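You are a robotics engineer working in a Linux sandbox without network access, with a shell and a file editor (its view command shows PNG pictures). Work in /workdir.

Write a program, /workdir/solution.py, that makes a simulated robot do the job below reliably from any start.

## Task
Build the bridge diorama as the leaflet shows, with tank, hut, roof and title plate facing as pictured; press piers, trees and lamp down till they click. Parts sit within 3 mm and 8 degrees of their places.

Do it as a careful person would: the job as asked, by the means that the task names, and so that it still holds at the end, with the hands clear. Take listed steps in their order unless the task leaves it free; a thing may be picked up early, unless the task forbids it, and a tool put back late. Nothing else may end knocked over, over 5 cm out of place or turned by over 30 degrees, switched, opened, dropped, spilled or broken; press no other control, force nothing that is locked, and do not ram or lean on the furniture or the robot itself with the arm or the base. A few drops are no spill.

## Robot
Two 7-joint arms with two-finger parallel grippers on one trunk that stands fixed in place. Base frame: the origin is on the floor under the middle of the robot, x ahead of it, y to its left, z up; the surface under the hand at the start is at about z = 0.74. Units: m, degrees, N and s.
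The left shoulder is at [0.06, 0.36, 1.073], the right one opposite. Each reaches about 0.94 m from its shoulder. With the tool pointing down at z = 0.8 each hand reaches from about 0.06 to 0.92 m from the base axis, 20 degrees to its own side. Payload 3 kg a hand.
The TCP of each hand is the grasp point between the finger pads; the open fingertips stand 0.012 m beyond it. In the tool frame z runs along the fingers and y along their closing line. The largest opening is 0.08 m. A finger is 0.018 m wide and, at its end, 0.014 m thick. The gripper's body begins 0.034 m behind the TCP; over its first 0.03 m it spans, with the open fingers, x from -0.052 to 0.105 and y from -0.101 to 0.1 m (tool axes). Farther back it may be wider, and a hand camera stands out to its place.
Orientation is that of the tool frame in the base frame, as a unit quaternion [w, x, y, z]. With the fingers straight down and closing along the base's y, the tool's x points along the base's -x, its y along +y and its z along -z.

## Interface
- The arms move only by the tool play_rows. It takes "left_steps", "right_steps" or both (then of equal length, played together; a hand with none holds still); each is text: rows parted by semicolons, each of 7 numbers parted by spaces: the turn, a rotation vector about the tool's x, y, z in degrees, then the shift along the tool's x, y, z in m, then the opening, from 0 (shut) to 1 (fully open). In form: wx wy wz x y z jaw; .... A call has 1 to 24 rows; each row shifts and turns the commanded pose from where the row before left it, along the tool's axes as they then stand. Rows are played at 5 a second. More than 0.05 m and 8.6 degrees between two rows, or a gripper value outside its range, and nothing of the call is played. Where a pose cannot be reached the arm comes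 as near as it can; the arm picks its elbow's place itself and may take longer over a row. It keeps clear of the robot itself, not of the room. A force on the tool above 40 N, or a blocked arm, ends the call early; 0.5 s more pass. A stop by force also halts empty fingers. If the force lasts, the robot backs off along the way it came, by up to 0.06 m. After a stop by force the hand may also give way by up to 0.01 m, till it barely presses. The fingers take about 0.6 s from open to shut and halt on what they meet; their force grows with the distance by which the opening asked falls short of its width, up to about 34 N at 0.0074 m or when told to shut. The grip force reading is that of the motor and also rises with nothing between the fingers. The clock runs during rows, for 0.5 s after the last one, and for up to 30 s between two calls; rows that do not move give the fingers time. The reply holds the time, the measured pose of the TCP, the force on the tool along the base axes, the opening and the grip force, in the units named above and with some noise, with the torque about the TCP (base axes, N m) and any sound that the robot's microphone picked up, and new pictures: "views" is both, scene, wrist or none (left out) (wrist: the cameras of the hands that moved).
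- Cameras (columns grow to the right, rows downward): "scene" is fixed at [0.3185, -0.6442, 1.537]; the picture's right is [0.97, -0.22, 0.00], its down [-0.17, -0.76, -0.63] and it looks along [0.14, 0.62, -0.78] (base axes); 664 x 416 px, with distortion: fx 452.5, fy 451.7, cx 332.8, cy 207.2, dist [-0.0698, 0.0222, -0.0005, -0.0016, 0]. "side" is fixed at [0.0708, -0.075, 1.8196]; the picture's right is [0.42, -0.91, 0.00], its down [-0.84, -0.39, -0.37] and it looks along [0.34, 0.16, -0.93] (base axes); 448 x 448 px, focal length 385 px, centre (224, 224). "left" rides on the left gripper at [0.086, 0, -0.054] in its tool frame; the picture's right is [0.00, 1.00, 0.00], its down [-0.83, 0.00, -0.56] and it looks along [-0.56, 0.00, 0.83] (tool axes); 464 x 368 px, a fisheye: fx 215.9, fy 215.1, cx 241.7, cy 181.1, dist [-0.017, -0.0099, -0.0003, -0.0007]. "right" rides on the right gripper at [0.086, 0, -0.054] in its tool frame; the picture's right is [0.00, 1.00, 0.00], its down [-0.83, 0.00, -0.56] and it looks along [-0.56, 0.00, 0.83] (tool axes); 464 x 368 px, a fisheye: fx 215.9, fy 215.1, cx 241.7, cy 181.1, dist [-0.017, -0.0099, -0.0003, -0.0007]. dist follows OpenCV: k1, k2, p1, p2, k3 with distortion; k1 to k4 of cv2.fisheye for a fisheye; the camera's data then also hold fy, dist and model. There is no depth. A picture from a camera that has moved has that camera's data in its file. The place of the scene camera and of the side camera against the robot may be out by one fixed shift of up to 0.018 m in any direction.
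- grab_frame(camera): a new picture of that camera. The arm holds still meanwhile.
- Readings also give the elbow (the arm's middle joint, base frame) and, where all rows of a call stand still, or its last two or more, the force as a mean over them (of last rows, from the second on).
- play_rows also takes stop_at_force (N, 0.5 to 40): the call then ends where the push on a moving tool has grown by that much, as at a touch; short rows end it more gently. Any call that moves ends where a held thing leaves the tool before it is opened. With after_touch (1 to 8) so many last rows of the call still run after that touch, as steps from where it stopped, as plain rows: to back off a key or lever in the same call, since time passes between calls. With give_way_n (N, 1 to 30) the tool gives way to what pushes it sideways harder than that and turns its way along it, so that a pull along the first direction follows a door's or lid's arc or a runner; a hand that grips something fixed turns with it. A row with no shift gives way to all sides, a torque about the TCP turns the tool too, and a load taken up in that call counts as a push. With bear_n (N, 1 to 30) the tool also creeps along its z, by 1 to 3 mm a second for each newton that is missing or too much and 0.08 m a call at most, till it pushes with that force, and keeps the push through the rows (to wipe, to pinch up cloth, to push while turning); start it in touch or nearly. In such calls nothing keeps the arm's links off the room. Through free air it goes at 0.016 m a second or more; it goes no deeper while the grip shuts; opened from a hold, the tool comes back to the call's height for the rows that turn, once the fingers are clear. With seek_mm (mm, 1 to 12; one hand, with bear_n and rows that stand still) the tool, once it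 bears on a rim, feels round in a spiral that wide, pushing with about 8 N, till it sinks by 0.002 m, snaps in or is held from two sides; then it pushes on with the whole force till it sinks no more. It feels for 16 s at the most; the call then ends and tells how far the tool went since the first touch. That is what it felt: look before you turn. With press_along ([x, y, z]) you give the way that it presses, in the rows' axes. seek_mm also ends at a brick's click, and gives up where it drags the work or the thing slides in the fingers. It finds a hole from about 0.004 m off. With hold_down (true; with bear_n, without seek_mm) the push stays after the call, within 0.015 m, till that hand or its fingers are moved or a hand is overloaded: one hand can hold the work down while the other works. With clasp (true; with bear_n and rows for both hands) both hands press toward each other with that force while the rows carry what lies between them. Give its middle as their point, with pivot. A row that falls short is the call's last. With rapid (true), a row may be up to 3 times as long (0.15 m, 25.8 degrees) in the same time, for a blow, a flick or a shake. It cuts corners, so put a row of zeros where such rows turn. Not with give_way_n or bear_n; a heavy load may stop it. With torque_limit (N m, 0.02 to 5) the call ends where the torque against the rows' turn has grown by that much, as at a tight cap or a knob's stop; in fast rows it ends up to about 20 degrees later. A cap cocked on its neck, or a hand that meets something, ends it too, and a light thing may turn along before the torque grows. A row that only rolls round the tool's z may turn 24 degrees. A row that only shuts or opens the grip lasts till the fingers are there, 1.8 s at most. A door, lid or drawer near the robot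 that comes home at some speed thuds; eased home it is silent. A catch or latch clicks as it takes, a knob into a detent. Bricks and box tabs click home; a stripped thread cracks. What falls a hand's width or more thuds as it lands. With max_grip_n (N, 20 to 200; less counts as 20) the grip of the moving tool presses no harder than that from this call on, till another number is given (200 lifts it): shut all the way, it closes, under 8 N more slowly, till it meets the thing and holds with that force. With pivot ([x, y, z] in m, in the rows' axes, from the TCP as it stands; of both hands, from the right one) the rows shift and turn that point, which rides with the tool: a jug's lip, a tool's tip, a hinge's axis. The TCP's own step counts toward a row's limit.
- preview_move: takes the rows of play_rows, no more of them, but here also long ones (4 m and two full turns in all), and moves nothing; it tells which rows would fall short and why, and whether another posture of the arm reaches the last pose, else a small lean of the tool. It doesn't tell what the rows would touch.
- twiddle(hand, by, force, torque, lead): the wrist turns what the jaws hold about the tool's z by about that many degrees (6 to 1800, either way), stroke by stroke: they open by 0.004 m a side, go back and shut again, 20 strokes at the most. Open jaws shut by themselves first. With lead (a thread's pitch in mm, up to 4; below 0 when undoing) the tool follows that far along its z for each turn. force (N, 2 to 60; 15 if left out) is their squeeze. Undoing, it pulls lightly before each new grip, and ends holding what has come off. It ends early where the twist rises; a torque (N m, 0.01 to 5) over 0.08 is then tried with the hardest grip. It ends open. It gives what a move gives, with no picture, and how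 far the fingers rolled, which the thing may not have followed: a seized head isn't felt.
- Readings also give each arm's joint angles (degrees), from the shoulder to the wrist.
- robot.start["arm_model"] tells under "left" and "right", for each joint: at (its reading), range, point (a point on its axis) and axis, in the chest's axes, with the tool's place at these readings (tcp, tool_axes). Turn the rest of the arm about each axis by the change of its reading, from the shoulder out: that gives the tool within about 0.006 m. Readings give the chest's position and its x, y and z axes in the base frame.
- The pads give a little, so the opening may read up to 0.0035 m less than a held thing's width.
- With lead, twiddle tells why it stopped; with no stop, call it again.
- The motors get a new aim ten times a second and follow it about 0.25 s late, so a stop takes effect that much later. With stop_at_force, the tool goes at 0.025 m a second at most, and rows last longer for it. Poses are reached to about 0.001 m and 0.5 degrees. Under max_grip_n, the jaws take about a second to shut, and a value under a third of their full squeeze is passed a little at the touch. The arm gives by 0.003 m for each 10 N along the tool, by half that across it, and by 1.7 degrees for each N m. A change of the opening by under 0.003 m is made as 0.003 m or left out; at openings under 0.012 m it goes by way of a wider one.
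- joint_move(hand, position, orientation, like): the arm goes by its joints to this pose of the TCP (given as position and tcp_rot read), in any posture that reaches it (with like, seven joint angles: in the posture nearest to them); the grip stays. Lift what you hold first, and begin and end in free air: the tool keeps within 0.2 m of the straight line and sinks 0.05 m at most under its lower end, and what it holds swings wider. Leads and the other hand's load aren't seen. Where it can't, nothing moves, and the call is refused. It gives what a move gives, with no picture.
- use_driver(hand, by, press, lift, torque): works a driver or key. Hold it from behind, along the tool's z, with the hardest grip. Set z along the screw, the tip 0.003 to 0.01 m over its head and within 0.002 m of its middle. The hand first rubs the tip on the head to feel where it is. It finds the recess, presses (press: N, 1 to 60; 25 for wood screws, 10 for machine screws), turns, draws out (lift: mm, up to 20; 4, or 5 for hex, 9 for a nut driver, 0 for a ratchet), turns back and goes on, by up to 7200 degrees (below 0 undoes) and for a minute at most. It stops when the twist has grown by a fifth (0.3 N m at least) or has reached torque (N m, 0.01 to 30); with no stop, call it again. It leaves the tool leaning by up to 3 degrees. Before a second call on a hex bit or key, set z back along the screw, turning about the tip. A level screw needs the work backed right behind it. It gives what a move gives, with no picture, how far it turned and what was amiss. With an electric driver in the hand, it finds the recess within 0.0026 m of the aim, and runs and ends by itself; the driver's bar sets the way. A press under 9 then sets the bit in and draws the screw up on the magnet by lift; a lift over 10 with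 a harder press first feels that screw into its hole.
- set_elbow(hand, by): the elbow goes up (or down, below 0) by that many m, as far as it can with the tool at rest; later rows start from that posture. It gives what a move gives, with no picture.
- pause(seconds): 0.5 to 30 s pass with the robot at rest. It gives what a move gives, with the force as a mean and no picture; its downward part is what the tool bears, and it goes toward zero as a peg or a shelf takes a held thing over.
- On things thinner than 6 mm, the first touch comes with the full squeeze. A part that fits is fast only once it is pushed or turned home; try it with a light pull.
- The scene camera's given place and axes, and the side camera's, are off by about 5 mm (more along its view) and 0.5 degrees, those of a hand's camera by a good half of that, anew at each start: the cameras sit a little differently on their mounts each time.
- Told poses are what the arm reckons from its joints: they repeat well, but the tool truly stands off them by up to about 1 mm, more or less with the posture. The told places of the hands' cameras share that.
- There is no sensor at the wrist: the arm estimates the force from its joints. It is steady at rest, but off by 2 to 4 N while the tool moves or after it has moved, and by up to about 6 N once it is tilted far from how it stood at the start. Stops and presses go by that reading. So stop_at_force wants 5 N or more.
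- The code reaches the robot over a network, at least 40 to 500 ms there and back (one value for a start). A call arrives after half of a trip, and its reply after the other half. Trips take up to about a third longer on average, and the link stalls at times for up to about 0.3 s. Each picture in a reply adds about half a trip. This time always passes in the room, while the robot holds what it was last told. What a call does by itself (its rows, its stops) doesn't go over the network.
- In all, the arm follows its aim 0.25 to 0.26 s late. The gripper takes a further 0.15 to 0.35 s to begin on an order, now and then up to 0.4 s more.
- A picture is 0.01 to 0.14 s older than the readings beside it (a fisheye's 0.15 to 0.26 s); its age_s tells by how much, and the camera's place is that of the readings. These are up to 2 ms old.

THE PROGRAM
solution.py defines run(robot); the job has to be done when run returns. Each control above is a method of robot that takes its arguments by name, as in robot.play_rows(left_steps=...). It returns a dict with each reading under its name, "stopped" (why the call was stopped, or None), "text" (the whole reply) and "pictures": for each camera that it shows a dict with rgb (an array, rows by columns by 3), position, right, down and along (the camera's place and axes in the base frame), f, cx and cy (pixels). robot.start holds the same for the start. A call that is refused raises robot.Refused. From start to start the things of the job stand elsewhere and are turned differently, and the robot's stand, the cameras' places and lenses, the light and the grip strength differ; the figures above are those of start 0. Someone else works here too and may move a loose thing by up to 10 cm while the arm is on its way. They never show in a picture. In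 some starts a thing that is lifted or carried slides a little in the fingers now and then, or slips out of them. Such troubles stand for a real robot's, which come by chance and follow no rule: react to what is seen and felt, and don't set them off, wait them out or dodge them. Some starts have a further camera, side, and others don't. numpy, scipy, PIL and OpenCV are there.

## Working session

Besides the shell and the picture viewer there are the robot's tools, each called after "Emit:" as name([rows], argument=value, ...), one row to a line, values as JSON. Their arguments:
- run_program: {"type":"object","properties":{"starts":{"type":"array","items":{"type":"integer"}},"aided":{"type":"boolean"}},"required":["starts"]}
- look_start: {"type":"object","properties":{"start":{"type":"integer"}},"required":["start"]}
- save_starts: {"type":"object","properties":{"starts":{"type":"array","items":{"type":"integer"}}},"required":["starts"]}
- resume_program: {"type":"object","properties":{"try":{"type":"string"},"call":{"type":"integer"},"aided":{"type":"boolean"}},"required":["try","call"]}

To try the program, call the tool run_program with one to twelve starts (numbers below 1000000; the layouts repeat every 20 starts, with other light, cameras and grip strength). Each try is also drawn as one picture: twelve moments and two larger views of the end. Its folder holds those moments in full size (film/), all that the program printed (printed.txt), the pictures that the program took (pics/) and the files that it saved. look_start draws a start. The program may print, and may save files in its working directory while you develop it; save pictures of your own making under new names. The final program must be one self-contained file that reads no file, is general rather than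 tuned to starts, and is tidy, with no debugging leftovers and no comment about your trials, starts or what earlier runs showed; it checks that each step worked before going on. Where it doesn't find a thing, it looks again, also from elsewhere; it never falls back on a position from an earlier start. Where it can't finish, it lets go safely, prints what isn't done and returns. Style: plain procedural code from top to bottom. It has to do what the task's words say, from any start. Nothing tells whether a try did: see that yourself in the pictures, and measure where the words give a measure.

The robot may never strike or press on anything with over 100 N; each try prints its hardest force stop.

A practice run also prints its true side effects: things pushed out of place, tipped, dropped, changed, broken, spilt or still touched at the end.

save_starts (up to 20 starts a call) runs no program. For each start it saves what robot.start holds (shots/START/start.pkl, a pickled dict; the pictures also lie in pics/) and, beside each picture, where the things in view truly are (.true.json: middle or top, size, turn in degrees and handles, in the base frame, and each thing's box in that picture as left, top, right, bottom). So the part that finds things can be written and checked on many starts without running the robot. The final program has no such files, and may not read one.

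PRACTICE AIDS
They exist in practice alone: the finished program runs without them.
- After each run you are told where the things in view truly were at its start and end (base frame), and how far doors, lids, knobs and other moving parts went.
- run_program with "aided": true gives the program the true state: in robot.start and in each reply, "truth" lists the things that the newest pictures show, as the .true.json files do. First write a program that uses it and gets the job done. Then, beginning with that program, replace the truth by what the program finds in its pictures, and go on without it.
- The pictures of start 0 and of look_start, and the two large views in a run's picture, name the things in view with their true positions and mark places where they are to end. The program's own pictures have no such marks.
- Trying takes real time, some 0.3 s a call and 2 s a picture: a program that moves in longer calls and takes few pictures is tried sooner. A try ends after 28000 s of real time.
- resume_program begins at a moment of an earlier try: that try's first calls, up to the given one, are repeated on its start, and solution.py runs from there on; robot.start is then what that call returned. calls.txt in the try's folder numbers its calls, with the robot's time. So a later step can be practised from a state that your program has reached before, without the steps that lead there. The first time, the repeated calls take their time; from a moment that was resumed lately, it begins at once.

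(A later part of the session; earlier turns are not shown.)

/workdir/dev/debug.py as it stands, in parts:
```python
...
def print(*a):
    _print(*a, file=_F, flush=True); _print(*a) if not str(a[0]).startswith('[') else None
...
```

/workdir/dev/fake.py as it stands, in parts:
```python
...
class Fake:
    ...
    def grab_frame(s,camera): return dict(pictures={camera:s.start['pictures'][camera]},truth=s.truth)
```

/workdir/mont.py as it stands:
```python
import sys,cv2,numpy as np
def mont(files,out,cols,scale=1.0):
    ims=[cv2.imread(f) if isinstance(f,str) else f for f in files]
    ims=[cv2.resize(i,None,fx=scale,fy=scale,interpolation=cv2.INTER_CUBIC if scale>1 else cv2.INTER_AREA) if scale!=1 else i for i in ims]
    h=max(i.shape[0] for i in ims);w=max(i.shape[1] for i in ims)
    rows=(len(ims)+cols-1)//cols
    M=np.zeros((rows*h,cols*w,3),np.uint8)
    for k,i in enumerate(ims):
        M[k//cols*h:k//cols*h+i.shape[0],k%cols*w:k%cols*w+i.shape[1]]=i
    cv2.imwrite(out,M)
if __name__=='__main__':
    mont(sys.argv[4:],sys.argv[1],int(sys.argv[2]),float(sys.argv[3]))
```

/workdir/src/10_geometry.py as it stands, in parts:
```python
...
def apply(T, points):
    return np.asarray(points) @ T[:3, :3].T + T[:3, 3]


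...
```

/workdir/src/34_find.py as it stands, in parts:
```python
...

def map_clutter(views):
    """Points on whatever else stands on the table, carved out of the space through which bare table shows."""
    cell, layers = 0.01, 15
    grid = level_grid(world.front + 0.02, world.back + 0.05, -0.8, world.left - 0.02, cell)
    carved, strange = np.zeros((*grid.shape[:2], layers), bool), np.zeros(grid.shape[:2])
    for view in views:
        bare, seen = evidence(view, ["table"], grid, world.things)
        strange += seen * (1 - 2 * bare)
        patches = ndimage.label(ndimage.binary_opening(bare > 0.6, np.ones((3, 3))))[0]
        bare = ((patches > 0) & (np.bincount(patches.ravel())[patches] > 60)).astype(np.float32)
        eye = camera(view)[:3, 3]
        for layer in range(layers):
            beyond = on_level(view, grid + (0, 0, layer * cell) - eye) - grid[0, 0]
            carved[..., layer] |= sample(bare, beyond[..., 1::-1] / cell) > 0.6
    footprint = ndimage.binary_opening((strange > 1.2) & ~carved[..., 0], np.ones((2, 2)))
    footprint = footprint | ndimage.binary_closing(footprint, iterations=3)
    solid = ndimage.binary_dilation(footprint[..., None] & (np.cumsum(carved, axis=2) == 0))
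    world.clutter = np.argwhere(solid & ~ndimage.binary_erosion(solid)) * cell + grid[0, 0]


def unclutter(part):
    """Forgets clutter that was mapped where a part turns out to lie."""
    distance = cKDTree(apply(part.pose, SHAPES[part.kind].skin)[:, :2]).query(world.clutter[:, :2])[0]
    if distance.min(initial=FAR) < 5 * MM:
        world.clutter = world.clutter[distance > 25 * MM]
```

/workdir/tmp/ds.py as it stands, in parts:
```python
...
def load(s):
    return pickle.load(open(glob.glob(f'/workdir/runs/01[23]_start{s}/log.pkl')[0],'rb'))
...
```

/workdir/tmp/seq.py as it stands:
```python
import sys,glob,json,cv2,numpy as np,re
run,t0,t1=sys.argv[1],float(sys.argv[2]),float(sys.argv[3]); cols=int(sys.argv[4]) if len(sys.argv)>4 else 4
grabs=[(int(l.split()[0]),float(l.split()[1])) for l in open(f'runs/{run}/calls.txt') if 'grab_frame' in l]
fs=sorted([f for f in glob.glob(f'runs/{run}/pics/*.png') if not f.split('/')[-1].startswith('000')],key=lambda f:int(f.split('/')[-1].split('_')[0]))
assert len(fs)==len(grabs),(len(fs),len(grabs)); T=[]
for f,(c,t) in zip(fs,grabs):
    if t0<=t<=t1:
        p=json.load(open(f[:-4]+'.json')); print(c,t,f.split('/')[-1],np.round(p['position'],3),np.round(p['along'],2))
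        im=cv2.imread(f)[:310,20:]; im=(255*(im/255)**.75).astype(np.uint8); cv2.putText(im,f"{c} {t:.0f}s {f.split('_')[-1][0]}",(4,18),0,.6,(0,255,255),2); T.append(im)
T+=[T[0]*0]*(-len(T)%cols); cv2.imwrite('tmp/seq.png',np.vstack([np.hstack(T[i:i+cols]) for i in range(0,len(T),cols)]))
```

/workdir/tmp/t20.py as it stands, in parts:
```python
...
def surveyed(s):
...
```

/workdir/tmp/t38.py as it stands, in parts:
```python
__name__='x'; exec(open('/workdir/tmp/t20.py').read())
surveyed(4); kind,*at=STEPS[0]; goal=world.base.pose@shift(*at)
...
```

```bash
cd /workdir; python3 tmp/seq.py 035_start113 775 1450 12 | awk '{print}' | cut -c1-100
```

```text
490 779.8 539_right.png [ 0.446 -0.203  0.954] [ 0.07  0.41 -0.91]
493 783.0 542_right.png [ 0.556 -0.162  0.954] [-0.32  0.26 -0.91]
496 786.5 545_right.png [ 0.576 -0.046  0.955] [-0.39 -0.14 -0.91]
501 794.4 550_right.png [ 0.347 -0.087  0.955] [ 0.41 -0.   -0.91]
504 798.5 553_right.png [0.37  0.085 0.926] [ 0.38  0.67 -0.64]
507 801.8 556_right.png [0.508 0.12  0.955] [-0.21  0.35 -0.91]
510 805.1 559_right.png [0.566 0.223 0.955] [-0.41  0.   -0.91]
513 808.6 562_right.png [0.506 0.326 0.954] [-0.21 -0.36 -0.91]
517 818.1 567_left.png [0.373 0.42  1.15 ] [ 0.07  0.   -1.  ]
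520 821.2 570_left.png [0.625 0.42  1.129] [ 0.41  0.   -0.91]
523 823.7 573_left.png [0.624 0.1   1.128] [ 0.41  0.   -0.91]
526 826.9 576_left.png [0.372 0.101 1.2  ] [ 0.07 -0.   -1.  ]
531 835.0 581_right.png [ 0.373 -0.419  1.199] [ 0.08 -0.   -1.  ]
534 838.1 584_right.png [ 0.625 -0.419  1.128] [ 0.41 -0.   -0.91]
537 840.6 587_right.png [ 0.625 -0.099  1.128] [ 0.41 -0.   -0.91]
540 843.8 590_right.png [ 0.373 -0.1    1.199] [ 0.07  0.   -1.  ]
543 847.2 593_right.png [ 0.166 -0.056  0.955] [ 0.07  0.4  -0.91]
546 850.3 596_right.png [ 0.277 -0.015  0.955] [-0.32  0.26 -0.91]
549 853.5 599_right.png [0.296 0.102 0.955] [-0.38 -0.14 -0.91]
552 857.0 602_right.png [0.212 0.217 0.926] [-0.1  -0.58 -0.81]
556 866.7 607_left.png [0.646 0.594 0.927] [ 0.77 -0.   -0.64]
559 869.2 610_left.png [0.585 0.593 0.994] [ 0.77  0.   -0.64]
562 872.5 613_left.png [0.72  0.735 1.033] [ 0.21 -0.35 -0.91]
567 883.1 618_left.png [ 0.306 -0.086  0.927] [-0.59  0.49 -0.64]
570 885.8 621_left.png [ 0.158 -0.14   0.927] [ 0.14  0.76 -0.64]
574 890.5 625_left.png [0.305 0.117 0.927] [-0.59 -0.5  -0.64]
578 896.0 629_left.png [0.126 0.117 0.955] [ 0.2  -0.36 -0.91]
581 904.0 632_left.png [0.593 0.437 0.994] [ 0.72  0.26 -0.64]
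585 908.4 636_left.png [0.671 0.618 1.033] [ 0.31 -0.26 -0.91]
589 916.7 641_left.png [0.543 0.051 0.926] [-0.3  -0.51 -0.81]
592 919.6 644_left.png [ 0.583 -0.086  0.955] [-0.41  0.   -0.91]
596 925.4 648_left.png [ 0.374 -0.012  0.956] [ 0.31 -0.26 -0.91]
599 928.7 651_left.png [ 0.354 -0.128  0.955] [ 0.39  0.14 -0.91]
602 935.0 654_left.png [0.389 0.12  0.956] [ 0.31  0.54 -0.78]
606 939.9 658_left.png [0.336 0.262 0.956] [ 0.38 -0.14 -0.91]
609 943.4 661_left.png [0.467 0.338 0.955] [-0.07 -0.41 -0.91]
613 948.2 665_left.png [0.566 0.223 0.955] [-0.41  0.   -0.91]
617 956.7 669_left.png [0.372 0.421 1.2  ] [ 0.08 -0.   -1.  ]
620 959.7 672_left.png [0.624 0.42  1.128] [ 0.41  0.   -0.91]
623 962.1 676_left.png [0.624 0.1   1.128] [ 0.41  0.   -0.91]
626 965.4 679_left.png [0.372 0.1   1.2  ] [ 0.08  0.   -1.  ]
631 974.0 684_right.png [ 0.373 -0.42   1.2  ] [ 0.07 -0.   -1.  ]
634 977.0 687_right.png [ 0.624 -0.419  1.128] [ 0.41  0.   -0.91]
637 979.4 690_right.png [ 0.624 -0.1    1.128] [ 0.41 -0.   -0.91]
640 982.6 693_right.png [ 0.373 -0.099  1.199] [ 0.08  0.   -1.  ]
643 986.0 696_right.png [ 0.165 -0.059  0.955] [ 0.07  0.4  -0.91]
646 989.1 699_right.png [ 0.277 -0.018  0.955] [-0.32  0.26 -0.91]
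649 992.4 702_right.png [0.297 0.099 0.955] [-0.39 -0.14 -0.91]
652 995.9 705_right.png [0.212 0.214 0.926] [-0.1  -0.58 -0.81]
655 1001.4 708_right.png [0.264 0.15  0.926] [-0.29 -0.51 -0.81]
658 1004.3 711_right.png [ 0.334 -0.04   0.926] [-0.72  0.26 -0.64]
662 1009.8 715_right.png [ 0.166 -0.104  0.955] [ 0.07  0.4  -0.91]
665 1013.3 719_right.png [0.068 0.012 0.955] [ 0.41 -0.   -0.91]
669 1024.8 723_left.png [0.645 0.594 0.927] [ 0.77 -0.   -0.64]
672 1027.4 726_left.png [0.585 0.594 0.994] [ 0.77 -0.   -0.64]
676 1032.0 730_left.png [0.722 0.453 1.033] [ 0.2   0.36 -0.91]
682 1045.5 736_left.png [0.306 0.001 0.927] [-0.59  0.49 -0.64]
685 1048.2 739_left.png [0.333 0.157 0.927] [-0.72 -0.26 -0.64]
689 1055.5 743_right.png [ 0.127 -0.     0.955] [ 0.2   0.36 -0.91]
692 1059.1 746_right.png [0.074 0.143 0.955] [ 0.39 -0.14 -0.91]
695 1067.4 750_right.png [0.343 0.015 0.925] [ 0.45 -0.38 -0.81]
698 1071.0 753_right.png [ 0.355 -0.127  0.956] [ 0.58  0.21 -0.79]
701 1074.2 756_right.png [ 0.446 -0.203  0.954] [ 0.07  0.4  -0.91]
704 1077.4 759_right.png [ 0.556 -0.162  0.955] [-0.31  0.26 -0.91]
707 1082.2 762_right.png [0.475 0.067 0.926] [-0.13  0.76 -0.64]
710 1085.0 765_right.png [0.56  0.182 0.954] [-0.39  0.14 -0.91]
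713 1088.4 768_right.png [0.538 0.299 0.955] [-0.31 -0.27 -0.91]
718 1096.6 773_right.png [0.336 0.181 0.954] [ 0.39  0.14 -0.91]
723 1108.5 778_left.png [0.372 0.42  1.2  ] [ 0.07 -0.   -1.  ]
726 1113.0 781_left.png [0.624 0.42  1.129] [ 0.41  0.   -0.91]
729 1117.0 784_left.png [0.624 0.1   1.128] [ 0.41  0.   -0.91]
732 1120.2 787_left.png [0.372 0.1   1.2  ] [ 0.07 -0.   -1.  ]
736 1125.2 792_right.png [ 0.373 -0.419  1.149] [ 0.07 -0.   -1.  ]
739 1128.3 795_right.png [ 0.625 -0.419  1.128] [ 0.41 -0.   -0.91]
742 1130.8 798_right.png [ 0.625 -0.099  1.127] [ 0.41 -0.   -0.91]
745 1134.0 801_right.png [ 0.373 -0.099  1.2  ] [ 0.08  0.   -1.  ]
749 1140.9 805_left.png [0.645 0.594 0.926] [ 0.77 -0.   -0.64]
752 1143.6 808_left.png [0.584 0.594 0.994] [ 0.77 -0.   -0.64]
756 1148.3 812_left.png [0.721 0.452 1.034] [ 0.21  0.35 -0.91]
760 1156.3 816_left.png [0.591 0.438 0.993] [ 0.56  0.2  -0.81]
764 1160.9 820_left.png [0.671 0.618 1.033] [ 0.31 -0.27 -0.91]
770 1174.8 829_left.png [ 0.305 -0.222  0.926] [-0.59 -0.5  -0.64]
773 1177.1 832_left.png [ 0.352 -0.183  0.994] [-0.59 -0.49 -0.64]
779 1188.7 839_right.png [ 0.391 -0.397  0.993] [-0.72  0.26 -0.64]
782 1194.2 842_right.png [ 0.391 -0.49   0.993] [-0.72  0.26 -0.64]
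786 1201.8 846_left.png [ 0.352 -0.276  0.993] [-0.59 -0.5  -0.64]
789 1208.6 849_left.png [0.585 0.016 0.926] [-0.45 -0.38 -0.81]
792 1211.8 852_left.png [ 0.576 -0.127  0.955] [-0.38  0.14 -0.91]
796 1217.6 856_left.png [0.385 0.05  0.926] [ 0.38 -0.67 -0.64]
799 1221.0 859_left.png [ 0.347 -0.088  0.955] [ 0.41  0.   -0.91]
802 1226.3 862_left.png [0.328 0.221 0.955] [ 0.41  0.   -0.91]
805 1229.4 865_left.png [0.387 0.324 0.955] [ 0.21 -0.36 -0.91]
808 1233.1 868_left.png [0.537 0.299 0.956] [-0.31 -0.26 -0.91]
812 1238.1 872_left.png [0.569 0.121 0.927] [-0.59  0.49 -0.64]
817 1248.8 878_left.png [0.372 0.42  1.2  ] [ 0.07  0.   -1.  ]
820 1251.9 881_left.png [0.624 0.42  1.129] [ 0.41  0.   -0.91]
823 1254.6 884_left.png [0.625 0.1   1.129] [ 0.41  0.   -0.91]
826 1257.7 887_left.png [0.372 0.1   1.2  ] [ 0.07  0.   -1.  ]
831 1265.7 892_right.png [ 0.373 -0.42   1.2  ] [ 0.07  0.   -1.  ]
834 1268.9 895_right.png [ 0.625 -0.42   1.128] [ 0.41  0.   -0.91]
837 1272.9 898_right.png [ 0.625 -0.099  1.128] [ 0.41 -0.   -0.91]
840 1276.0 901_right.png [ 0.373 -0.099  1.2  ] [ 0.07  0.   -1.  ]
844 1282.2 905_left.png [0.645 0.591 0.927] [ 0.77 -0.   -0.64]
847 1284.7 908_left.png [0.585 0.591 0.994] [ 0.77 -0.   -0.64]
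851 1289.5 912_left.png [0.722 0.45  1.033] [ 0.21  0.35 -0.91]
855 1298.4 916_left.png [0.592 0.435 0.993] [ 0.55  0.2  -0.81]
859 1303.0 920_left.png [0.672 0.615 1.033] [ 0.31 -0.27 -0.91]
863 1313.9 924_left.png [ 0.351 -0.27   0.994] [-0.59 -0.5  -0.64]
869 1325.0 931_right.png [ 0.353 -0.55   0.993] [-0.59  0.49 -0.64]
878 1341.6 940_right.png [ 0.587 -0.188  0.926] [-0.45  0.38 -0.81]
881 1344.6 943_right.png [ 0.577 -0.046  0.955] [-0.39 -0.14 -0.91]
885 1350.4 947_right.png [ 0.387 -0.224  0.926] [ 0.3   0.51 -0.81]
888 1354.2 950_right.png [ 0.354 -0.047  0.954] [ 0.39 -0.14 -0.91]
892 1359.8 954_right.png [0.327 0.12  0.926] [ 0.45  0.38 -0.81]
895 1363.4 957_right.png [0.476 0.067 0.926] [-0.1   0.58 -0.81]
898 1366.4 960_right.png [0.559 0.182 0.955] [-0.39  0.14 -0.91]
901 1369.9 963_right.png [0.538 0.299 0.955] [-0.32 -0.26 -0.91]
905 1379.2 967_left.png [0.372 0.421 1.2  ] [ 0.07 -0.   -1.  ]
908 1383.6 970_left.png [0.624 0.42  1.129] [ 0.41 -0.   -0.91]
911 1386.3 973_left.png [0.624 0.1   1.128] [ 0.41 -0.   -0.91]
914 1389.4 977_left.png [0.372 0.101 1.2  ] [ 0.08 -0.   -1.  ]
919 1397.3 982_right.png [ 0.373 -0.42   1.2  ] [ 0.07 -0.   -1.  ]
922 1400.3 985_right.png [ 0.625 -0.419  1.128] [ 0.41 -0.   -0.91]
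925 1404.3 988_right.png [ 0.625 -0.1    1.128] [ 0.41  0.   -0.91]
928 1407.4 991_right.png [ 0.373 -0.1    1.199] [ 0.07  0.   -1.  ]
932 1413.5 995_left.png [0.645 0.591 0.927] [ 0.77  0.   -0.64]
935 1417.5 998_left.png [0.585 0.591 0.994] [ 0.77  0.   -0.64]
938 1420.9 1001_left.png [0.72  0.732 1.033] [ 0.21 -0.35 -0.91]
942 1428.5 1005_left.png [0.718 0.655 1.034] [ 0.2  -0.36 -0.91]
945 1431.8 1008_left.png [0.582 0.513 0.994] [ 0.77 -0.   -0.64]
949 1439.7 1012_right.png [ 0.517 -0.579  0.993] [ 0.72 -0.27 -0.64]
952 1443.0 1015_right.png [ 0.598 -0.758  1.033] [ 0.31  0.26 -0.91]
```

```bash
cd /workdir; sed -n 860,880p runs/035_start113/calls.txt; tail -9 runs/035_start113/calls.txt; cat > solution.py <<'E'
def run(robot):
    s = robot.start
    print(s["text"][:1500])
    for c in ("scene", "right", "side"):
        try:
            robot.grab_frame(camera=c)
        except Exception as e:
            print(e)
E
```

```text
860 1308.8 s joint_move
861 1312.2 s joint_move
862 1313.8 s play_rows
863 1313.9 s grab_frame
864 1316.9 s joint_move
865 1319.3 s joint_move
866 1321.7 s joint_move
867 1324.0 s joint_move
868 1324.9 s play_rows
869 1325.0 s grab_frame
870 1329.6 s joint_move
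871 1331.6 s joint_move
872 1332.8 s joint_move
873 1334.0 s joint_move
874 1335.4 s joint_move
875 1336.7 s joint_move
876 1339.4 s joint_move
877 1341.5 s play_rows
878 1341.6 s grab_frame
879 1343.7 s joint_move
880 1344.5 s play_rows
946 1436.7 s joint_move
947 1438.7 s joint_move
948 1439.6 s play_rows
949 1439.7 s grab_frame
950 1442.0 s joint_move
951 1442.8 s play_rows
952 1443.0 s grab_frame
953 1444.3 s joint_move
954 1447.2 s joint_move
```

Emit:
resume_program(try="035_start113", call=871, aided=true)

```text
start 113: the program ran to its end; ended at 1331 s after 3 calls; force stops 2, the hardest at 127 N; side effects: none; picture: runs/037_start113/film.png
truly, at the start (base frame, m): diorama base middle [0.448, 0.222, 0.765], turned -107.0 degrees; bridge truss middle [0.48, 0.522, 0.757], turned -93.0 degrees; bridge truss middle [0.526, 0.503, 0.757], turned -104.0 degrees; bridge deck middle [0.407, 0.523, 0.745], turned -94.0 degrees; guard hut middle [0.238, 0.186, 0.757], turned -180.0 degrees; hut roof middle [0.36, -0.072, 0.751], turned -41.0 degrees; title plate middle [0.393, -0.168, 0.749], turned 167.0 degrees; forest green model middle [0.446, -0.313, 0.757], turned 145.0 degrees; bridge pier middle [0.257, 0.348, 0.75], turned -43.0 degrees; model tree middle [0.242, -0.117, 0.753], turned -116.0 degrees; bridge pier middle [0.305, 0.465, 0.75], turned -23.0 degrees; model tree middle [0.657, -0.12, 0.753], turned -159.0 degrees; model street lamp middle [0.488, -0.048, 0.748], turned -100.0 degrees; blue retail carton middle [0.806, -0.203, 0.815], turned -92.0 degrees; diorama leaflet middle [0.72, 0.247, 0.873], turned -89.0 degrees; blue retail carton middle [0.806, -0.2, 0.765], turned -88.0 degrees
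truly, at the end (base frame, m): diorama base middle [0.447, 0.222, 0.765], turned -107.0 degrees; bridge truss middle [0.413, 0.232, 0.791], turned 73.0 degrees; bridge truss middle [0.482, 0.212, 0.791], turned 73.0 degrees; bridge deck middle [0.447, 0.223, 0.78], turned 73.0 degrees; guard hut middle [0.468, 0.091, 0.799], turned -107.0 degrees; hut roof middle [0.468, 0.091, 0.82], turned 73.0 degrees; title plate middle [0.378, 0.243, 0.763], turned -106.0 degrees; forest green model middle [0.445, 0.216, 0.798], turned -106.0 degrees; bridge pier middle [0.459, 0.26, 0.767], turned 73.0 degrees; model tree middle [0.424, 0.342, 0.822], turned -137.0 degrees; bridge pier middle [0.436, 0.184, 0.767], turned -107.0 degrees; model tree middle [0.195, 0.042, 0.059], turned -4.0 degrees; model street lamp middle [0.374, 0.138, 0.816], turned 11.0 degrees; green gift box right back ear middle [0.502, -0.741, 0.741], turned to 0.0 degrees (shut 90.0, open 0.0); green gift box right lid wing middle [0.492, -0.641, 0.741], turned to 0.0 degrees (shut 90.0, open 0.0); green gift box right side middle [0.502, -0.842, 0.741], turned to 0.0 degrees (shut 90.0, open 0.0)
truly, parts that move: green gift box lid flap turns from 90 (shut) to 0 (open) degrees: 0 at the start, 0 to 0 on the way, 0 at the end; green gift box lid turns from 90 (shut) to 0 (open) degrees: 0 at the start, 0 to 0 on the way, 0 at the end; green gift box right lid wing turns from 90 (shut) to 0 (open) degrees: 0 at the start, 0 to 0 on the way, 0 at the end; green gift box left lid wing turns from 90 (shut) to 0 (open) degrees: 0 at the start, 0 to 0 on the way, 0 at the end; green gift box right back ear turns from 90 (shut) to 0 (open) degrees: 0 at the start, 0 to 0 on the way, 0 at the end; green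 gift box right side turns from 90 (shut) to 0 (open) degrees: 0 at the start, 0 to 0 on the way, 0 at the end
time: 1330.7
left_position: [0.4981, 0.4956, 1.2404]
left_tcp_rot: [0.137, 0.461, 0.866, 0.139]
left_contact_force: [1.3, 0.1, -1.3]
left_moment: [0.04, 0.09, -0.08]
left_finger_gap: 0.0441
left_grasp_force: 0.1
left_joint angles: [-15.9, -31.6, -1.0, 131.9, -0.8, 57.2, -72.7]
left_elbow: [-0.0322, 0.335, 1.3851]
right_position: [0.6581, -0.7223, 0.9764]
right_tcp_rot: [-0.078, -0.528, 0.845, -0.03]
right_contact_force: [-16.2, 11.6, 21.9]
right_moment: [-0.84, -3.47, 1.04]
right_finger_gap: 0.0441
right_grasp_force: 0.0
right_joint angles: [-24.0, 32.5, -6.4, 86.4, -6.8, 62.7, -90.2]
right_elbow: [0.275, -0.465, 1.2951]
chest position: [0.0003, -0.0001, 1.073]
chest axes: [[1.0, 0.0001, -0.0002], [-0.0001, 1.0, 0.0001], [0.0002, -0.0001, 1.0]]
head pan, tilt: [6.3, 56.0]
stops so far: 2, the hardest at 127 N
stopped (right hand): the force on the tool passed its limit at 127 N (the readings are from after the stop); the commanded pose is now the measured one
```

```bash
cd /workdir; ls runs/037_start113/pics; python3 - <<'E'
import cv2,glob,numpy as np
fs=sorted(glob.glob('runs/037_start113/pics/*.png'))
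print(fs)
T=[cv2.imread(f) for f in fs[-3:]]
T=[cv2.resize(t,(int(t.shape[1]*520/t.shape[0]),520)) for t in T]
cv2.imwrite('tmp/a.png',np.hstack(T))
E
```

```text
932_scene.json
932_scene.png
933_right.json
933_right.png
934_side.json
934_side.png
['runs/037_start113/pics/932_scene.png', 'runs/037_start113/pics/933_right.png', 'runs/037_start113/pics/934_side.png']
```

View /workdir/tmp/a.png

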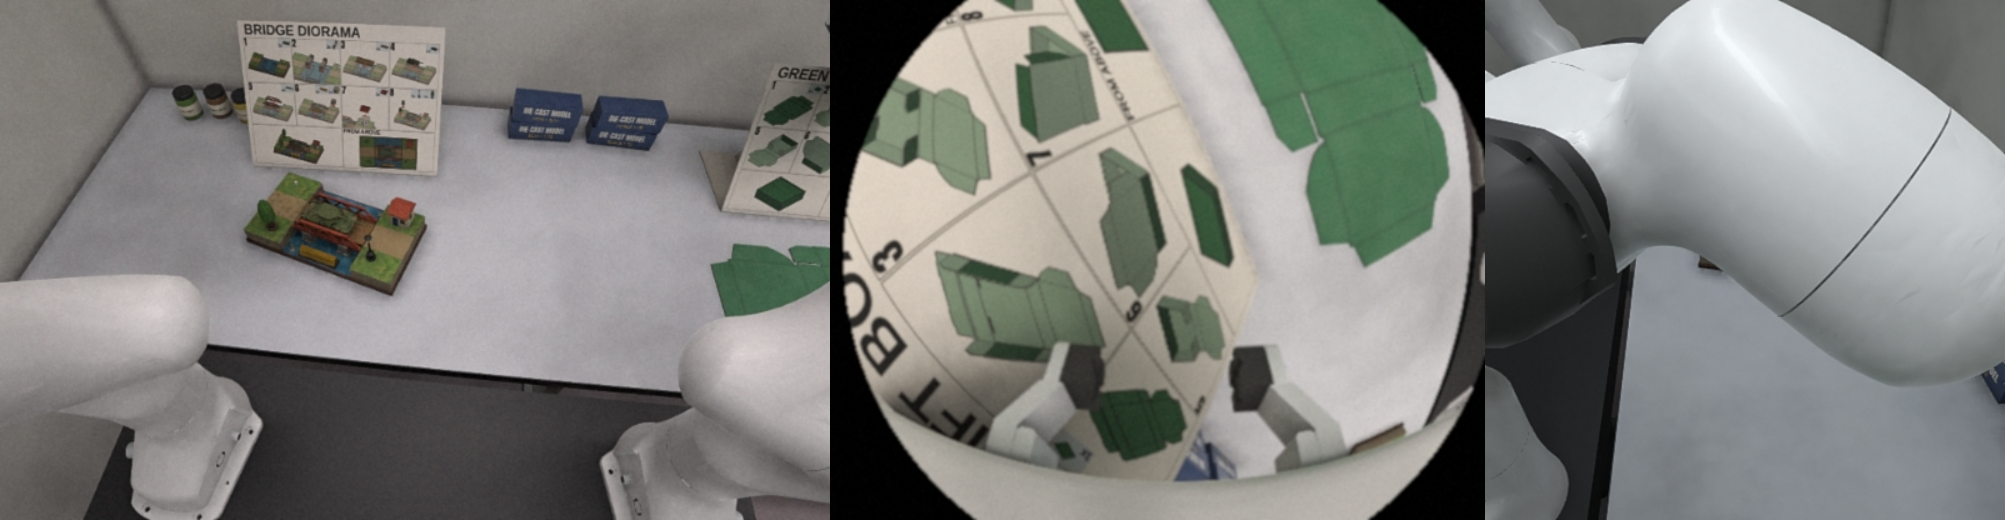

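```bash
cd /workdir; python3 - <<'E'
import json,glob,numpy as np
ours=('bridge','model','hut','plate','diorama base')
for s in range(20):
    seen={}
    for f in glob.glob(f'shots/{s}/**/*.true.json',recursive=True):
        t=json.load(open(f)); t=t['things'] if isinstance(t,dict) else t
        for x in t:
            c=x.get('centre') or x.get('top') or x.get('middle')
            seen[(x['name'],tuple(np.round(c,2)))]=x
    P=np.array([k[1] for k in seen if any(o in k[0] for o in ours) and 'carton' not in k[0]])
    print(s,'ours x',P[:,0].min(),P[:,0].max(),'y',P[:,1].min(),P[:,1].max())
    print('    ',[(k[0],*map(float,k[1][:2]),round(x['foot_top_z'][1]-0.74,2) if 'foot_top_z' in x else None) for k,x in seen.items() if not (any(o in k[0] for o in ours) and 'carton' not in k[0]) and 'gift box ' not in k[0].replace('gift box leaflet','')])
E
cat tmp/t20.py; cat tmp/ds.py; cat dev/off.py
```

```text
0 ours x 0.28 0.64 y -0.35 0.52
     [('diorama leaflet', 0.76, 0.09, 0.26), ('blue retail carton', 0.86, -0.25, 0.1), ('yellow flock jar', 0.84, 0.47, 0.07)]
1 ours x 0.44 0.86 y -0.44 0.4
     [('diorama leaflet', 0.92, -0.01, 0.26)]
2 ours x 0.41 0.76 y -0.34 0.45
     [('diorama leaflet', 0.88, 0.19, 0.26)]
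3 ours x 0.24 0.64 y -0.5 0.5
     [('blue retail carton', 0.81, -0.35, 0.1), ('blue retail carton', 0.81, -0.35, 0.05), ('diorama leaflet', 0.67, -0.04, 0.26)]
4 ours x 0.4 0.8 y -0.46 0.48
     [('diorama leaflet', 0.8, 0.02, 0.26), ('yellow flock jar', 0.94, 0.37, 0.07), ('brown flock jar', 0.95, 0.44, 0.07)]
5 ours x 0.45 0.91 y -0.36 0.44
     []
6 ours x 0.28 0.62 y -0.32 0.52
     [('diorama leaflet', 0.72, 0.11, 0.26), ('blue retail carton', 0.81, -0.25, 0.1), ('yellow flock jar', 0.79, 0.47, 0.07)]
7 ours x 0.31 0.61 y -0.36 0.5
     [('diorama leaflet', 0.77, 0.07, 0.26), ('yellow flock jar', 0.84, 0.42, 0.07), ('blue retail carton', 0.86, -0.3, 0.1)]
8 ours x 0.36 0.72 y -0.46 0.44
     [('diorama leaflet', 0.8, 0.04, 0.26), ('yellow flock jar', 0.89, 0.37, 0.07), ('brown flock jar', 0.9, 0.44, 0.07)]
9 ours x 0.41 0.68 y -0.43 0.48
     [('blue retail carton', 0.96, -0.35, 0.1), ('diorama leaflet', 0.86, 0.02, 0.26), ('blue retail carton', 0.96, -0.35, 0.05)]
10 ours x 0.24 0.6 y -0.38 0.41
     [('diorama leaflet', 0.72, 0.06, 0.26), ('blue retail carton', 0.81, -0.35, 0.1), ('blue retail carton', 0.81, -0.35, 0.05)]
11 ours x 0.25 0.58 y -0.27 0.55
     [('diorama leaflet', 0.72, 0.24, 0.26), ('blue retail carton', 0.81, -0.2, 0.1), ('yellow flock jar', 0.79, 0.52, 0.07)]
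12 ours x 0.35 0.79 y -0.37 0.47
     [('diorama leaflet', 0.8, 0.03, 0.26), ('yellow flock jar', 0.89, 0.42, 0.07), ('blue retail carton', 0.91, -0.3, 0.1)]
13 ours x 0.24 0.66 y -0.31 0.52
     [('blue retail carton', 0.81, -0.2, 0.1), ('blue retail carton', 0.81, -0.2, 0.05), ('diorama leaflet', 0.72, 0.25, 0.26)]
14 ours x 0.32 0.63 y -0.47 0.42
     [('diorama leaflet', 0.78, 0.05, 0.26), ('yellow flock jar', 0.84, 0.32, 0.07), ('brown flock jar', 0.85, 0.4, 0.07)]
15 ours x 0.43 0.83 y -0.39 0.39
     [('diorama leaflet', 0.87, 0.02, 0.26)]
16 ours x 0.24 0.58 y -0.41 0.44
     [('diorama leaflet', 0.72, 0.1, 0.26), ('blue retail carton', 0.81, -0.3, 0.1), ('blue retail carton', 0.81, -0.3, 0.05)]
17 ours x 0.29 0.67 y -0.28 0.53
     [('diorama leaflet', 0.78, 0.22, 0.26), ('blue retail carton', 0.86, -0.2, 0.1)]
18 ours x 0.32 0.63 y -0.34 0.46
     [('diorama leaflet', 0.8, 0.14, 0.26)]
19 ours x 0.45 0.86 y -0.39 0.51
     [('diorama leaflet', 0.89, 0.05, 0.26)]
# offline: survey search + clutter + plan every step
exec(open('/workdir/dev/off.py').read())
import os
CAL={**pickle.load(open('/workdir/tmp/cal_0.pkl','rb')),**pickle.load(open('/workdir/tmp/cal_10.pkl','rb'))}
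def surveyed(s):
    vs=open_start(s); sv=[v for v in vs if v.tag=='survey']; balance_white(sv); measure_table(sv)
    for h in HANDS: arms[h].mount=CAL[s][h]
    views=sv+[v for v in vs if v.tag=='base']; f=f'/workdir/tmp/world{s}.pkl'
    if os.path.exists(f): world.things=pickle.load(open(f,'rb'))
    else:
        b=find('base',sv); find('leaflet',sv,middle_of(b),.55)
        for k in sorted((kind for kind, *_ in STEPS), key=list(LOOKS).index):
            if not find(k,views): print(s,'missing',k)
        pickle.dump(world.things,open(f,'wb'))
    world.base,world.leaflet=world.things[:2]; map_clutter(views); return vs
if __name__=='__main__':
  ims=[]
  for s in map(int,sys.argv[2:]):
    surveyed(s); im=np.zeros((190,340,3),np.uint8)
    def put(P,c):
        for p in P[np.argsort(P[:,2])]:
            u,v=int((.85-p[1])*200),int((1.1-p[0])*200); cv2.rectangle(im,(u,v),(u+1,v+1),c(p[2]-TABLE),-1)
    put(world.clutter,lambda z:(0,int(z*1600),255))
    for t in world.things: put(apply(t.pose,SHAPES[t.kind].skin[::3]),lambda z:(255,min(255,int(z*1600)),0))
    cv2.putText(im,str(s),(2,12),0,.5,(255,255,255)); ims.append(im)
  mont(ims,f'/workdir/tmp/{sys.argv[1]}.png',4,1)
import pickle, glob, numpy as np
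def load(s):
    return pickle.load(open(glob.glob(f'/workdir/runs/01[23]_start{s}/log.pkl')[0],'rb'))
def things(e):
    t=e['truth']; return [x for x in (t['things'] if isinstance(t,dict) else t) if 'size' in x]
def named(e,n): return [x for x in things(e) if x['name'].split()[-1]==n]
# offline harness: exec sources, load dataset views
import sys,glob; sys.path[:0]=['/workdir','/workdir/tmp','/workdir/dev']
for f in sorted(glob.glob('/workdir/src/*.py')): exec(compile(open(f).read(),f,'exec'))
from ds import load,things as tthings,named
from mont import mont
import pickle,time
np.set_printoptions(precision=2,suppress=True,linewidth=200)
KIND={'diorama base':'base','bridge pier':'pier','bridge deck':'deck','bridge truss':'truss','forest green model':'tank','title plate':'plate','model tree':'tree'}
def kind_of(x):
    n=x['name'].split()[-1]; n={'model':'tank'}.get(n,n)
    if x['name']=='diorama leaflet': return 'leaflet'
    return n if n in SHAPES and n!='leaflet' else None
def true_thing(x):
    k=kind_of(x); c=np.array(x['centre'])
    if x['tilt']>45:
        T=frame(c)@turn('z',x['yaw']+180)@turn('y',x['tilt'])@frame(-SHAPES[k].middle)
        if k=='pier': T[2,3]=TABLE+.010
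        if k=='tree': T[2,3]=TABLE+.013
    else: T=on_table(c[0],c[1],x['yaw'])
    return Record(kind=k,name=k,pose=T,hand=None,truth=x)
def true_things(e): return [true_thing(x) for x in tthings(e) if kind_of(x) in SHAPES]
def open_start(s):
    d=load(s); set_up(Record(start=dict(d['start'],pictures=d['pics']))); vs=[]
    for e in d['log']:
        world.reading=e['reading']; v=make_view(e['hand'],e['pic']); v.tag=e['tag']; v.e=e; vs.append(v)
    return vs
def crop(v,tgt,half,n=400):
    p=camera(v)[:3,3]; d=np.array(tgt)-p; L=np.linalg.norm(d); d/=L
    r=unit(np.cross(d,camera(v)[:3,1]*-1)); u=np.cross(d,r)
    g=(np.arange(n)-n/2+.5)/(n/2)*half
    uv=project(v,np.array(tgt)+g[None,:,None]*r+g[:,None,None]*u).astype(np.float32)
    im=cv2.remap(v.rgb[...,::-1].copy(),uv,None,cv2.INTER_CUBIC)
    im=np.clip(255*(im.clip(0)/255)**.7,0,255).astype(np.uint8)
    def to(P):
        Q=P-p; return np.c_[Q@r,Q@u]/(Q@d)[:,None]*L/half*n/2+n/2-.5
    return im,to
def dots(im,xy,col=(255,0,255),s=2):
    for x,y in np.round(xy).astype(int):
        if 0<=x<im.shape[1] and 0<=y<im.shape[0]: im[y:y+s,x:x+s]=col
GRID=np.stack(np.meshgrid(np.arange(464.),np.arange(368.)),-1)
def whiten(vs):
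    for h in HANDS:
        px=[]
        for v in vs:
            if v.hand==h and v.tag=='survey':
                uv=GRID[::4,::4].reshape(-1,2); P=on_level(v,rays(v,uv)); ok=usable(v,uv)&(P[:,0]>.42)&(P[:,0]<.7)&(abs(P[:,1])<.55)
                px.append(v.rgb[::4,::4].reshape(-1,3)[ok])
        px=np.concatenate(px); arms[h].white=np.median(px,0)
        for _ in range(2):
            t=tones(Record(hand=h),px); arms[h].white=px[(np.hypot(t[0],t[1])<.015)&(t[2]>-.4)].mean(0)
def set_world(e):
    world.things=true_things(e)
    for i,t in enumerate(world.things): t.name=t.kind+str(i)
    return world.things
def show(v,t,half=None,n=400):
    sh=SHAPES[t.kind]; im,to=crop(v,apply(t.pose,sh.middle),half or sh.radius*1.1,n)
    P,sl,off,w=edge_misfit(v,t,2)
    if len(P): dots(im,to(P[w>.3]),(255,0,255)); dots(im,to(P[w<=.3]),(0,255,255))
    return im
```

```bash
cd /workdir; cp -r src src_bak7; export OMP_NUM_THREADS=1 OPENBLAS_NUM_THREADS=1; cat > tmp/t40.py <<'E'
src=open('/workdir/tmp/t20.py').read().split("if __name__")[0]
exec(src)
import inspect
text=open('/workdir/src/34_find.py').read()
if len(sys.argv)>2 and sys.argv[2]=='tall': exec(text[text.index('def map_clutter'):text.index('def unclutter')].replace('0.01, 15','0.01, 28'))
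ims=[]
for s in range(20):
    surveyed(s); im=np.zeros((190,400,3),np.uint8)
    def put(P,c):
        for p in P[np.argsort(P[:,2])]:
            u,v=int((.85-p[1])*200),int((1.1-p[0])*200); cv2.rectangle(im,(u,v),(u+1,v+1),c(p[2]-TABLE),-1)
    put(world.clutter,lambda z:(255*(z>.2),min(255,int(z*1600)),255))
    for t in world.things: put(apply(t.pose,SHAPES[t.kind].skin[::3]),lambda z:(255,min(255,int(z*1600)),0))
    cv2.putText(im,str(s),(2,12),0,.5,(255,255,255)); ims.append(im); print(s,world.front,world.back,world.right,world.left,len(world.clutter))
mont(ims,f'/workdir/tmp/{sys.argv[1]}.png',4,1)
E
python3 tmp/t40.py a tall
```

```text
Traceback (most recent call last):
  File "/workdir/tmp/t40.py", line 12, in <module>
    put(world.clutter,lambda z:(255*(z>.2),min(255,int(z*1600)),255))
    ~~~^^^^^^^^^^^^^^^^^^^^^^^^^^^^^^^^^^^^^^^^^^^^^^^^^^^^^^^^^^^^^^
  File "/workdir/tmp/t40.py", line 11, in put
    u,v=int((.85-p[1])*200),int((1.1-p[0])*200); cv2.rectangle(im,(u,v),(u+1,v+1),c(p[2]-TABLE),-1)
                                                 ~~~~~~~~~~~~~^^^^^^^^^^^^^^^^^^^^^^^^^^^^^^^^^^^^^
cv2.error: OpenCV(4.12.0) :-1: error: (-5:Bad argument) in function 'rectangle'
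> Overload resolution failed:
>  - Scalar value for argument 'color' is not numeric
>  - Can't parse 'rec'. Expected sequence length 4, got 2
>  - Scalar value for argument 'color' is not numeric
>  - Can't parse 'rec'. Expected sequence length 4, got 2
```

View /workdir/tmp/a.png

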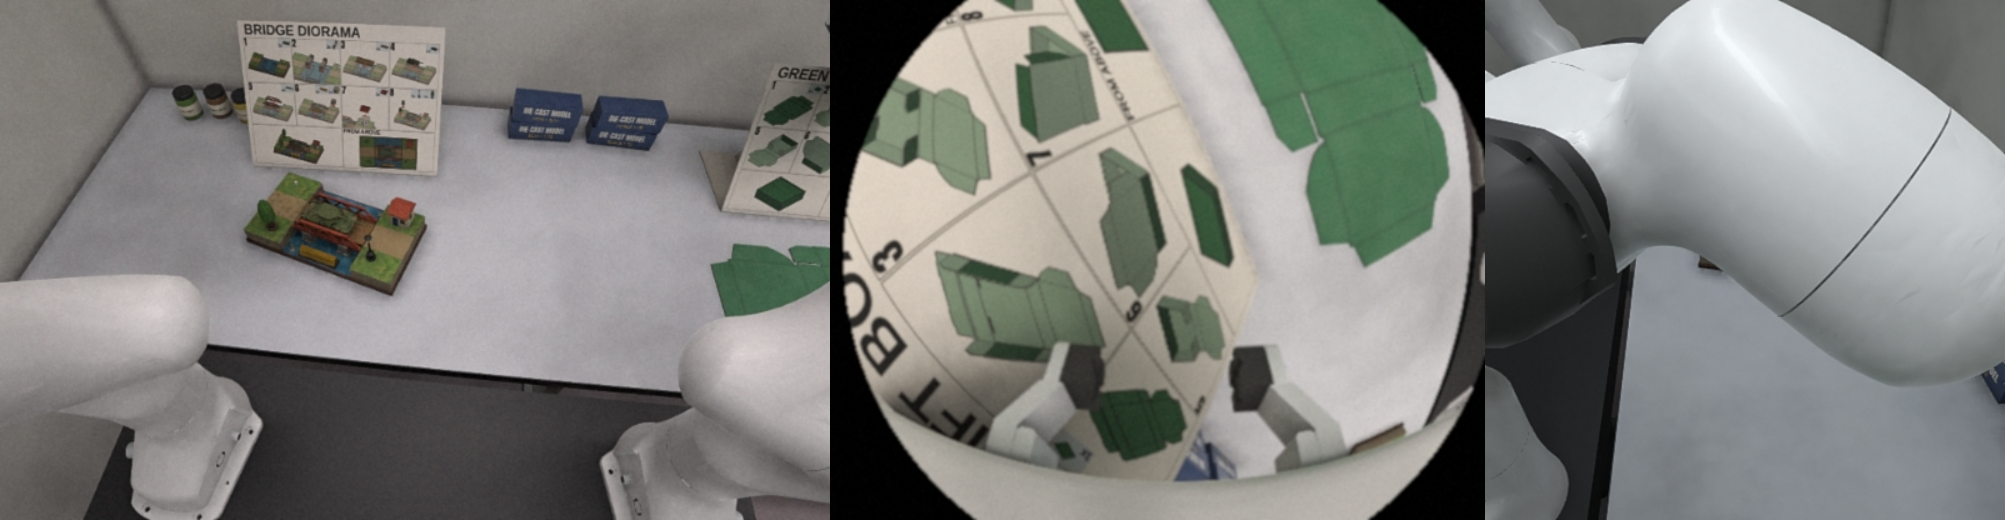

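```bash
cd /workdir; export OMP_NUM_THREADS=1 OPENBLAS_NUM_THREADS=1; sed -i 's/255\*(z>.2)/255*int(z>.2)/' tmp/t40.py; python3 tmp/t40.py a tall
```

```text
0 0.23 0.93 -0.75 0.7850000000000001 14784
1 0.38 1.075 -0.75 0.6400000000000001 9408
2 0.335 1.0350000000000001 -0.75 0.7850000000000001 13599
3 0.19 0.885 -0.75 0.685 12629
4 0.33999999999999997 0.98 -0.75 0.685 9585
5 0.39 1.085 -0.75 0.7350000000000001 12383
6 0.185 0.88 -0.75 0.7850000000000001 13991
7 0.23500000000000001 0.9349999999999999 -0.75 0.74 13035
8 0.28500000000000003 0.9349999999999999 -0.75 0.685 9678
9 0.33999999999999997 0.975 -0.75 0.69 9739
10 0.185 0.88 -0.75 0.675 11299
11 0.185 0.88 -0.75 0.845 15056
12 0.28500000000000003 0.965 -0.75 0.7350000000000001 12121
13 0.185 0.88 -0.75 0.8300000000000001 15588
14 0.24000000000000002 0.93 -0.75 0.635 8796
15 0.33999999999999997 0.985 -0.75 0.675 9894
16 0.18 0.88 -0.75 0.74 12529
17 0.23500000000000001 0.93 -0.75 0.8400000000000001 15497
18 0.28 0.975 -0.75 0.7350000000000001 11654
19 0.385 1.075 -0.75 0.73 13029
```

View /workdir/tmp/a.png

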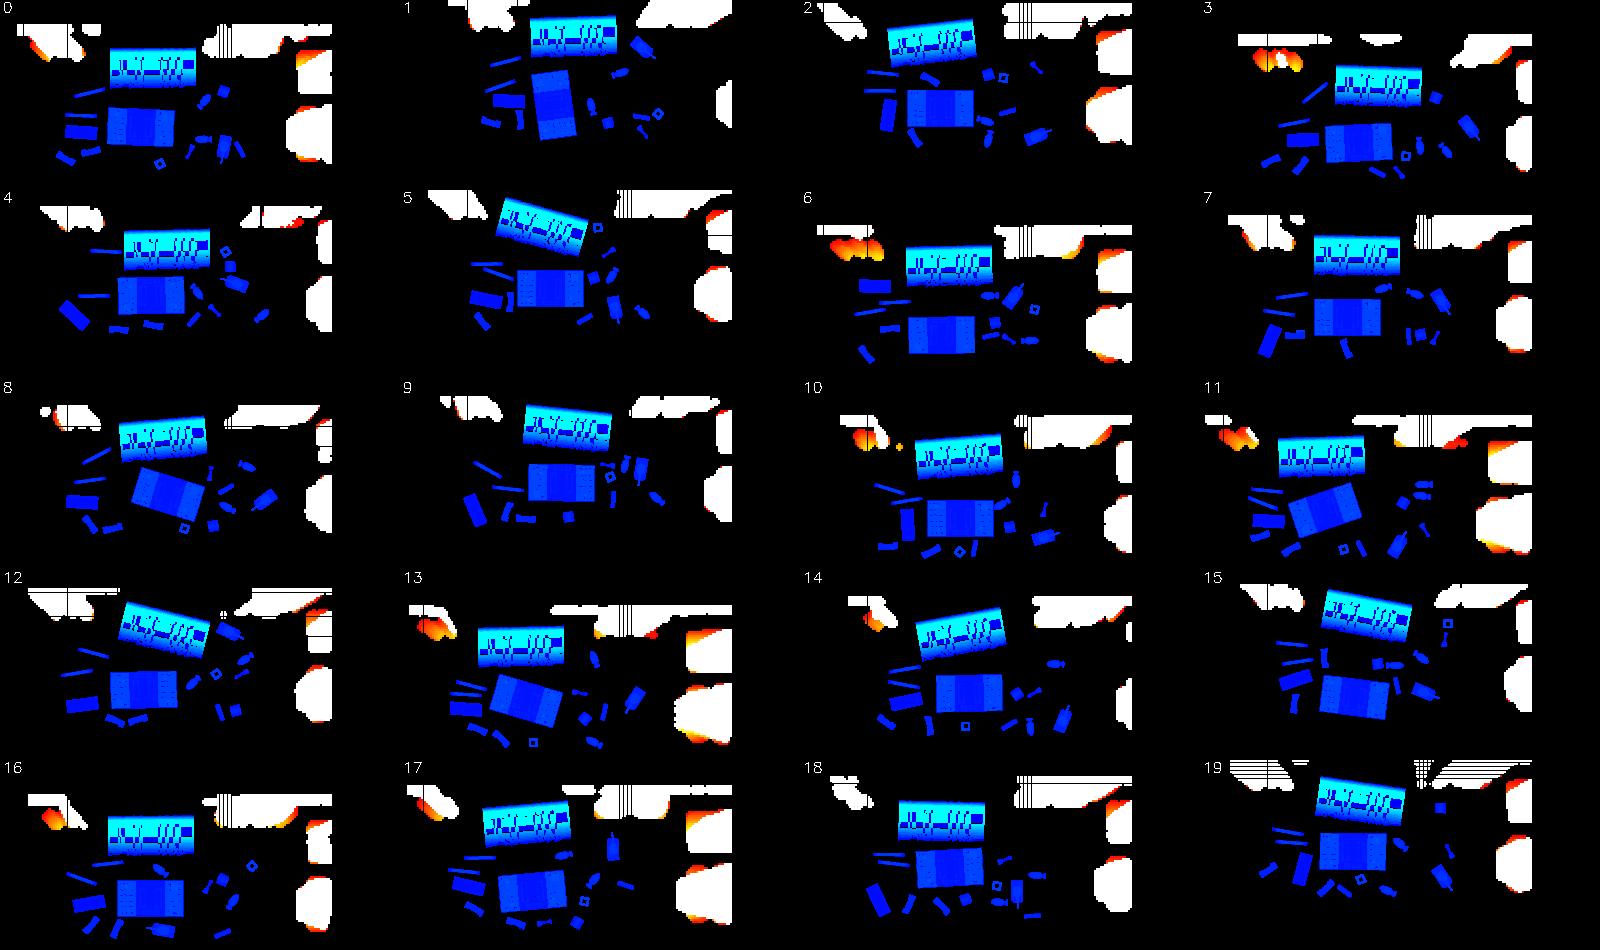

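```bash
cd /workdir; python3 tmp/seq.py 035_start113 760 858 5 | cut -c1-100; sed -n 476,490p runs/035_start113/calls.txt
```

```text
478 761.4 526_right.png [ 0.485 -0.079  0.909] [-0.07  0.   -1.  ]
490 779.8 539_right.png [ 0.446 -0.203  0.954] [ 0.07  0.41 -0.91]
493 783.0 542_right.png [ 0.556 -0.162  0.954] [-0.32  0.26 -0.91]
496 786.5 545_right.png [ 0.576 -0.046  0.955] [-0.39 -0.14 -0.91]
501 794.4 550_right.png [ 0.347 -0.087  0.955] [ 0.41 -0.   -0.91]
504 798.5 553_right.png [0.37  0.085 0.926] [ 0.38  0.67 -0.64]
507 801.8 556_right.png [0.508 0.12  0.955] [-0.21  0.35 -0.91]
510 805.1 559_right.png [0.566 0.223 0.955] [-0.41  0.   -0.91]
513 808.6 562_right.png [0.506 0.326 0.954] [-0.21 -0.36 -0.91]
517 818.1 567_left.png [0.373 0.42  1.15 ] [ 0.07  0.   -1.  ]
520 821.2 570_left.png [0.625 0.42  1.129] [ 0.41  0.   -0.91]
523 823.7 573_left.png [0.624 0.1   1.128] [ 0.41  0.   -0.91]
526 826.9 576_left.png [0.372 0.101 1.2  ] [ 0.07 -0.   -1.  ]
531 835.0 581_right.png [ 0.373 -0.419  1.199] [ 0.08 -0.   -1.  ]
534 838.1 584_right.png [ 0.625 -0.419  1.128] [ 0.41 -0.   -0.91]
537 840.6 587_right.png [ 0.625 -0.099  1.128] [ 0.41 -0.   -0.91]
540 843.8 590_right.png [ 0.373 -0.1    1.199] [ 0.07  0.   -1.  ]
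543 847.2 593_right.png [ 0.166 -0.056  0.955] [ 0.07  0.4  -0.91]
546 850.3 596_right.png [ 0.277 -0.015  0.955] [-0.32  0.26 -0.91]
549 853.5 599_right.png [0.296 0.102 0.955] [-0.38 -0.14 -0.91]
552 857.0 602_right.png [0.212 0.217 0.926] [-0.1  -0.58 -0.81]
476 760.5 s play_rows
477 761.3 s play_rows
478 761.4 s grab_frame
479 763.3 s play_rows
480 765.3 s play_rows
481 766.9 s play_rows
482 768.5 s play_rows
483 770.8 s joint_move
484 772.4 s joint_move
485 773.8 s play_rows
486 775.2 s play_rows
487 776.9 s play_rows
488 778.8 s joint_move
489 779.7 s play_rows
490 779.8 s grab_frame
```

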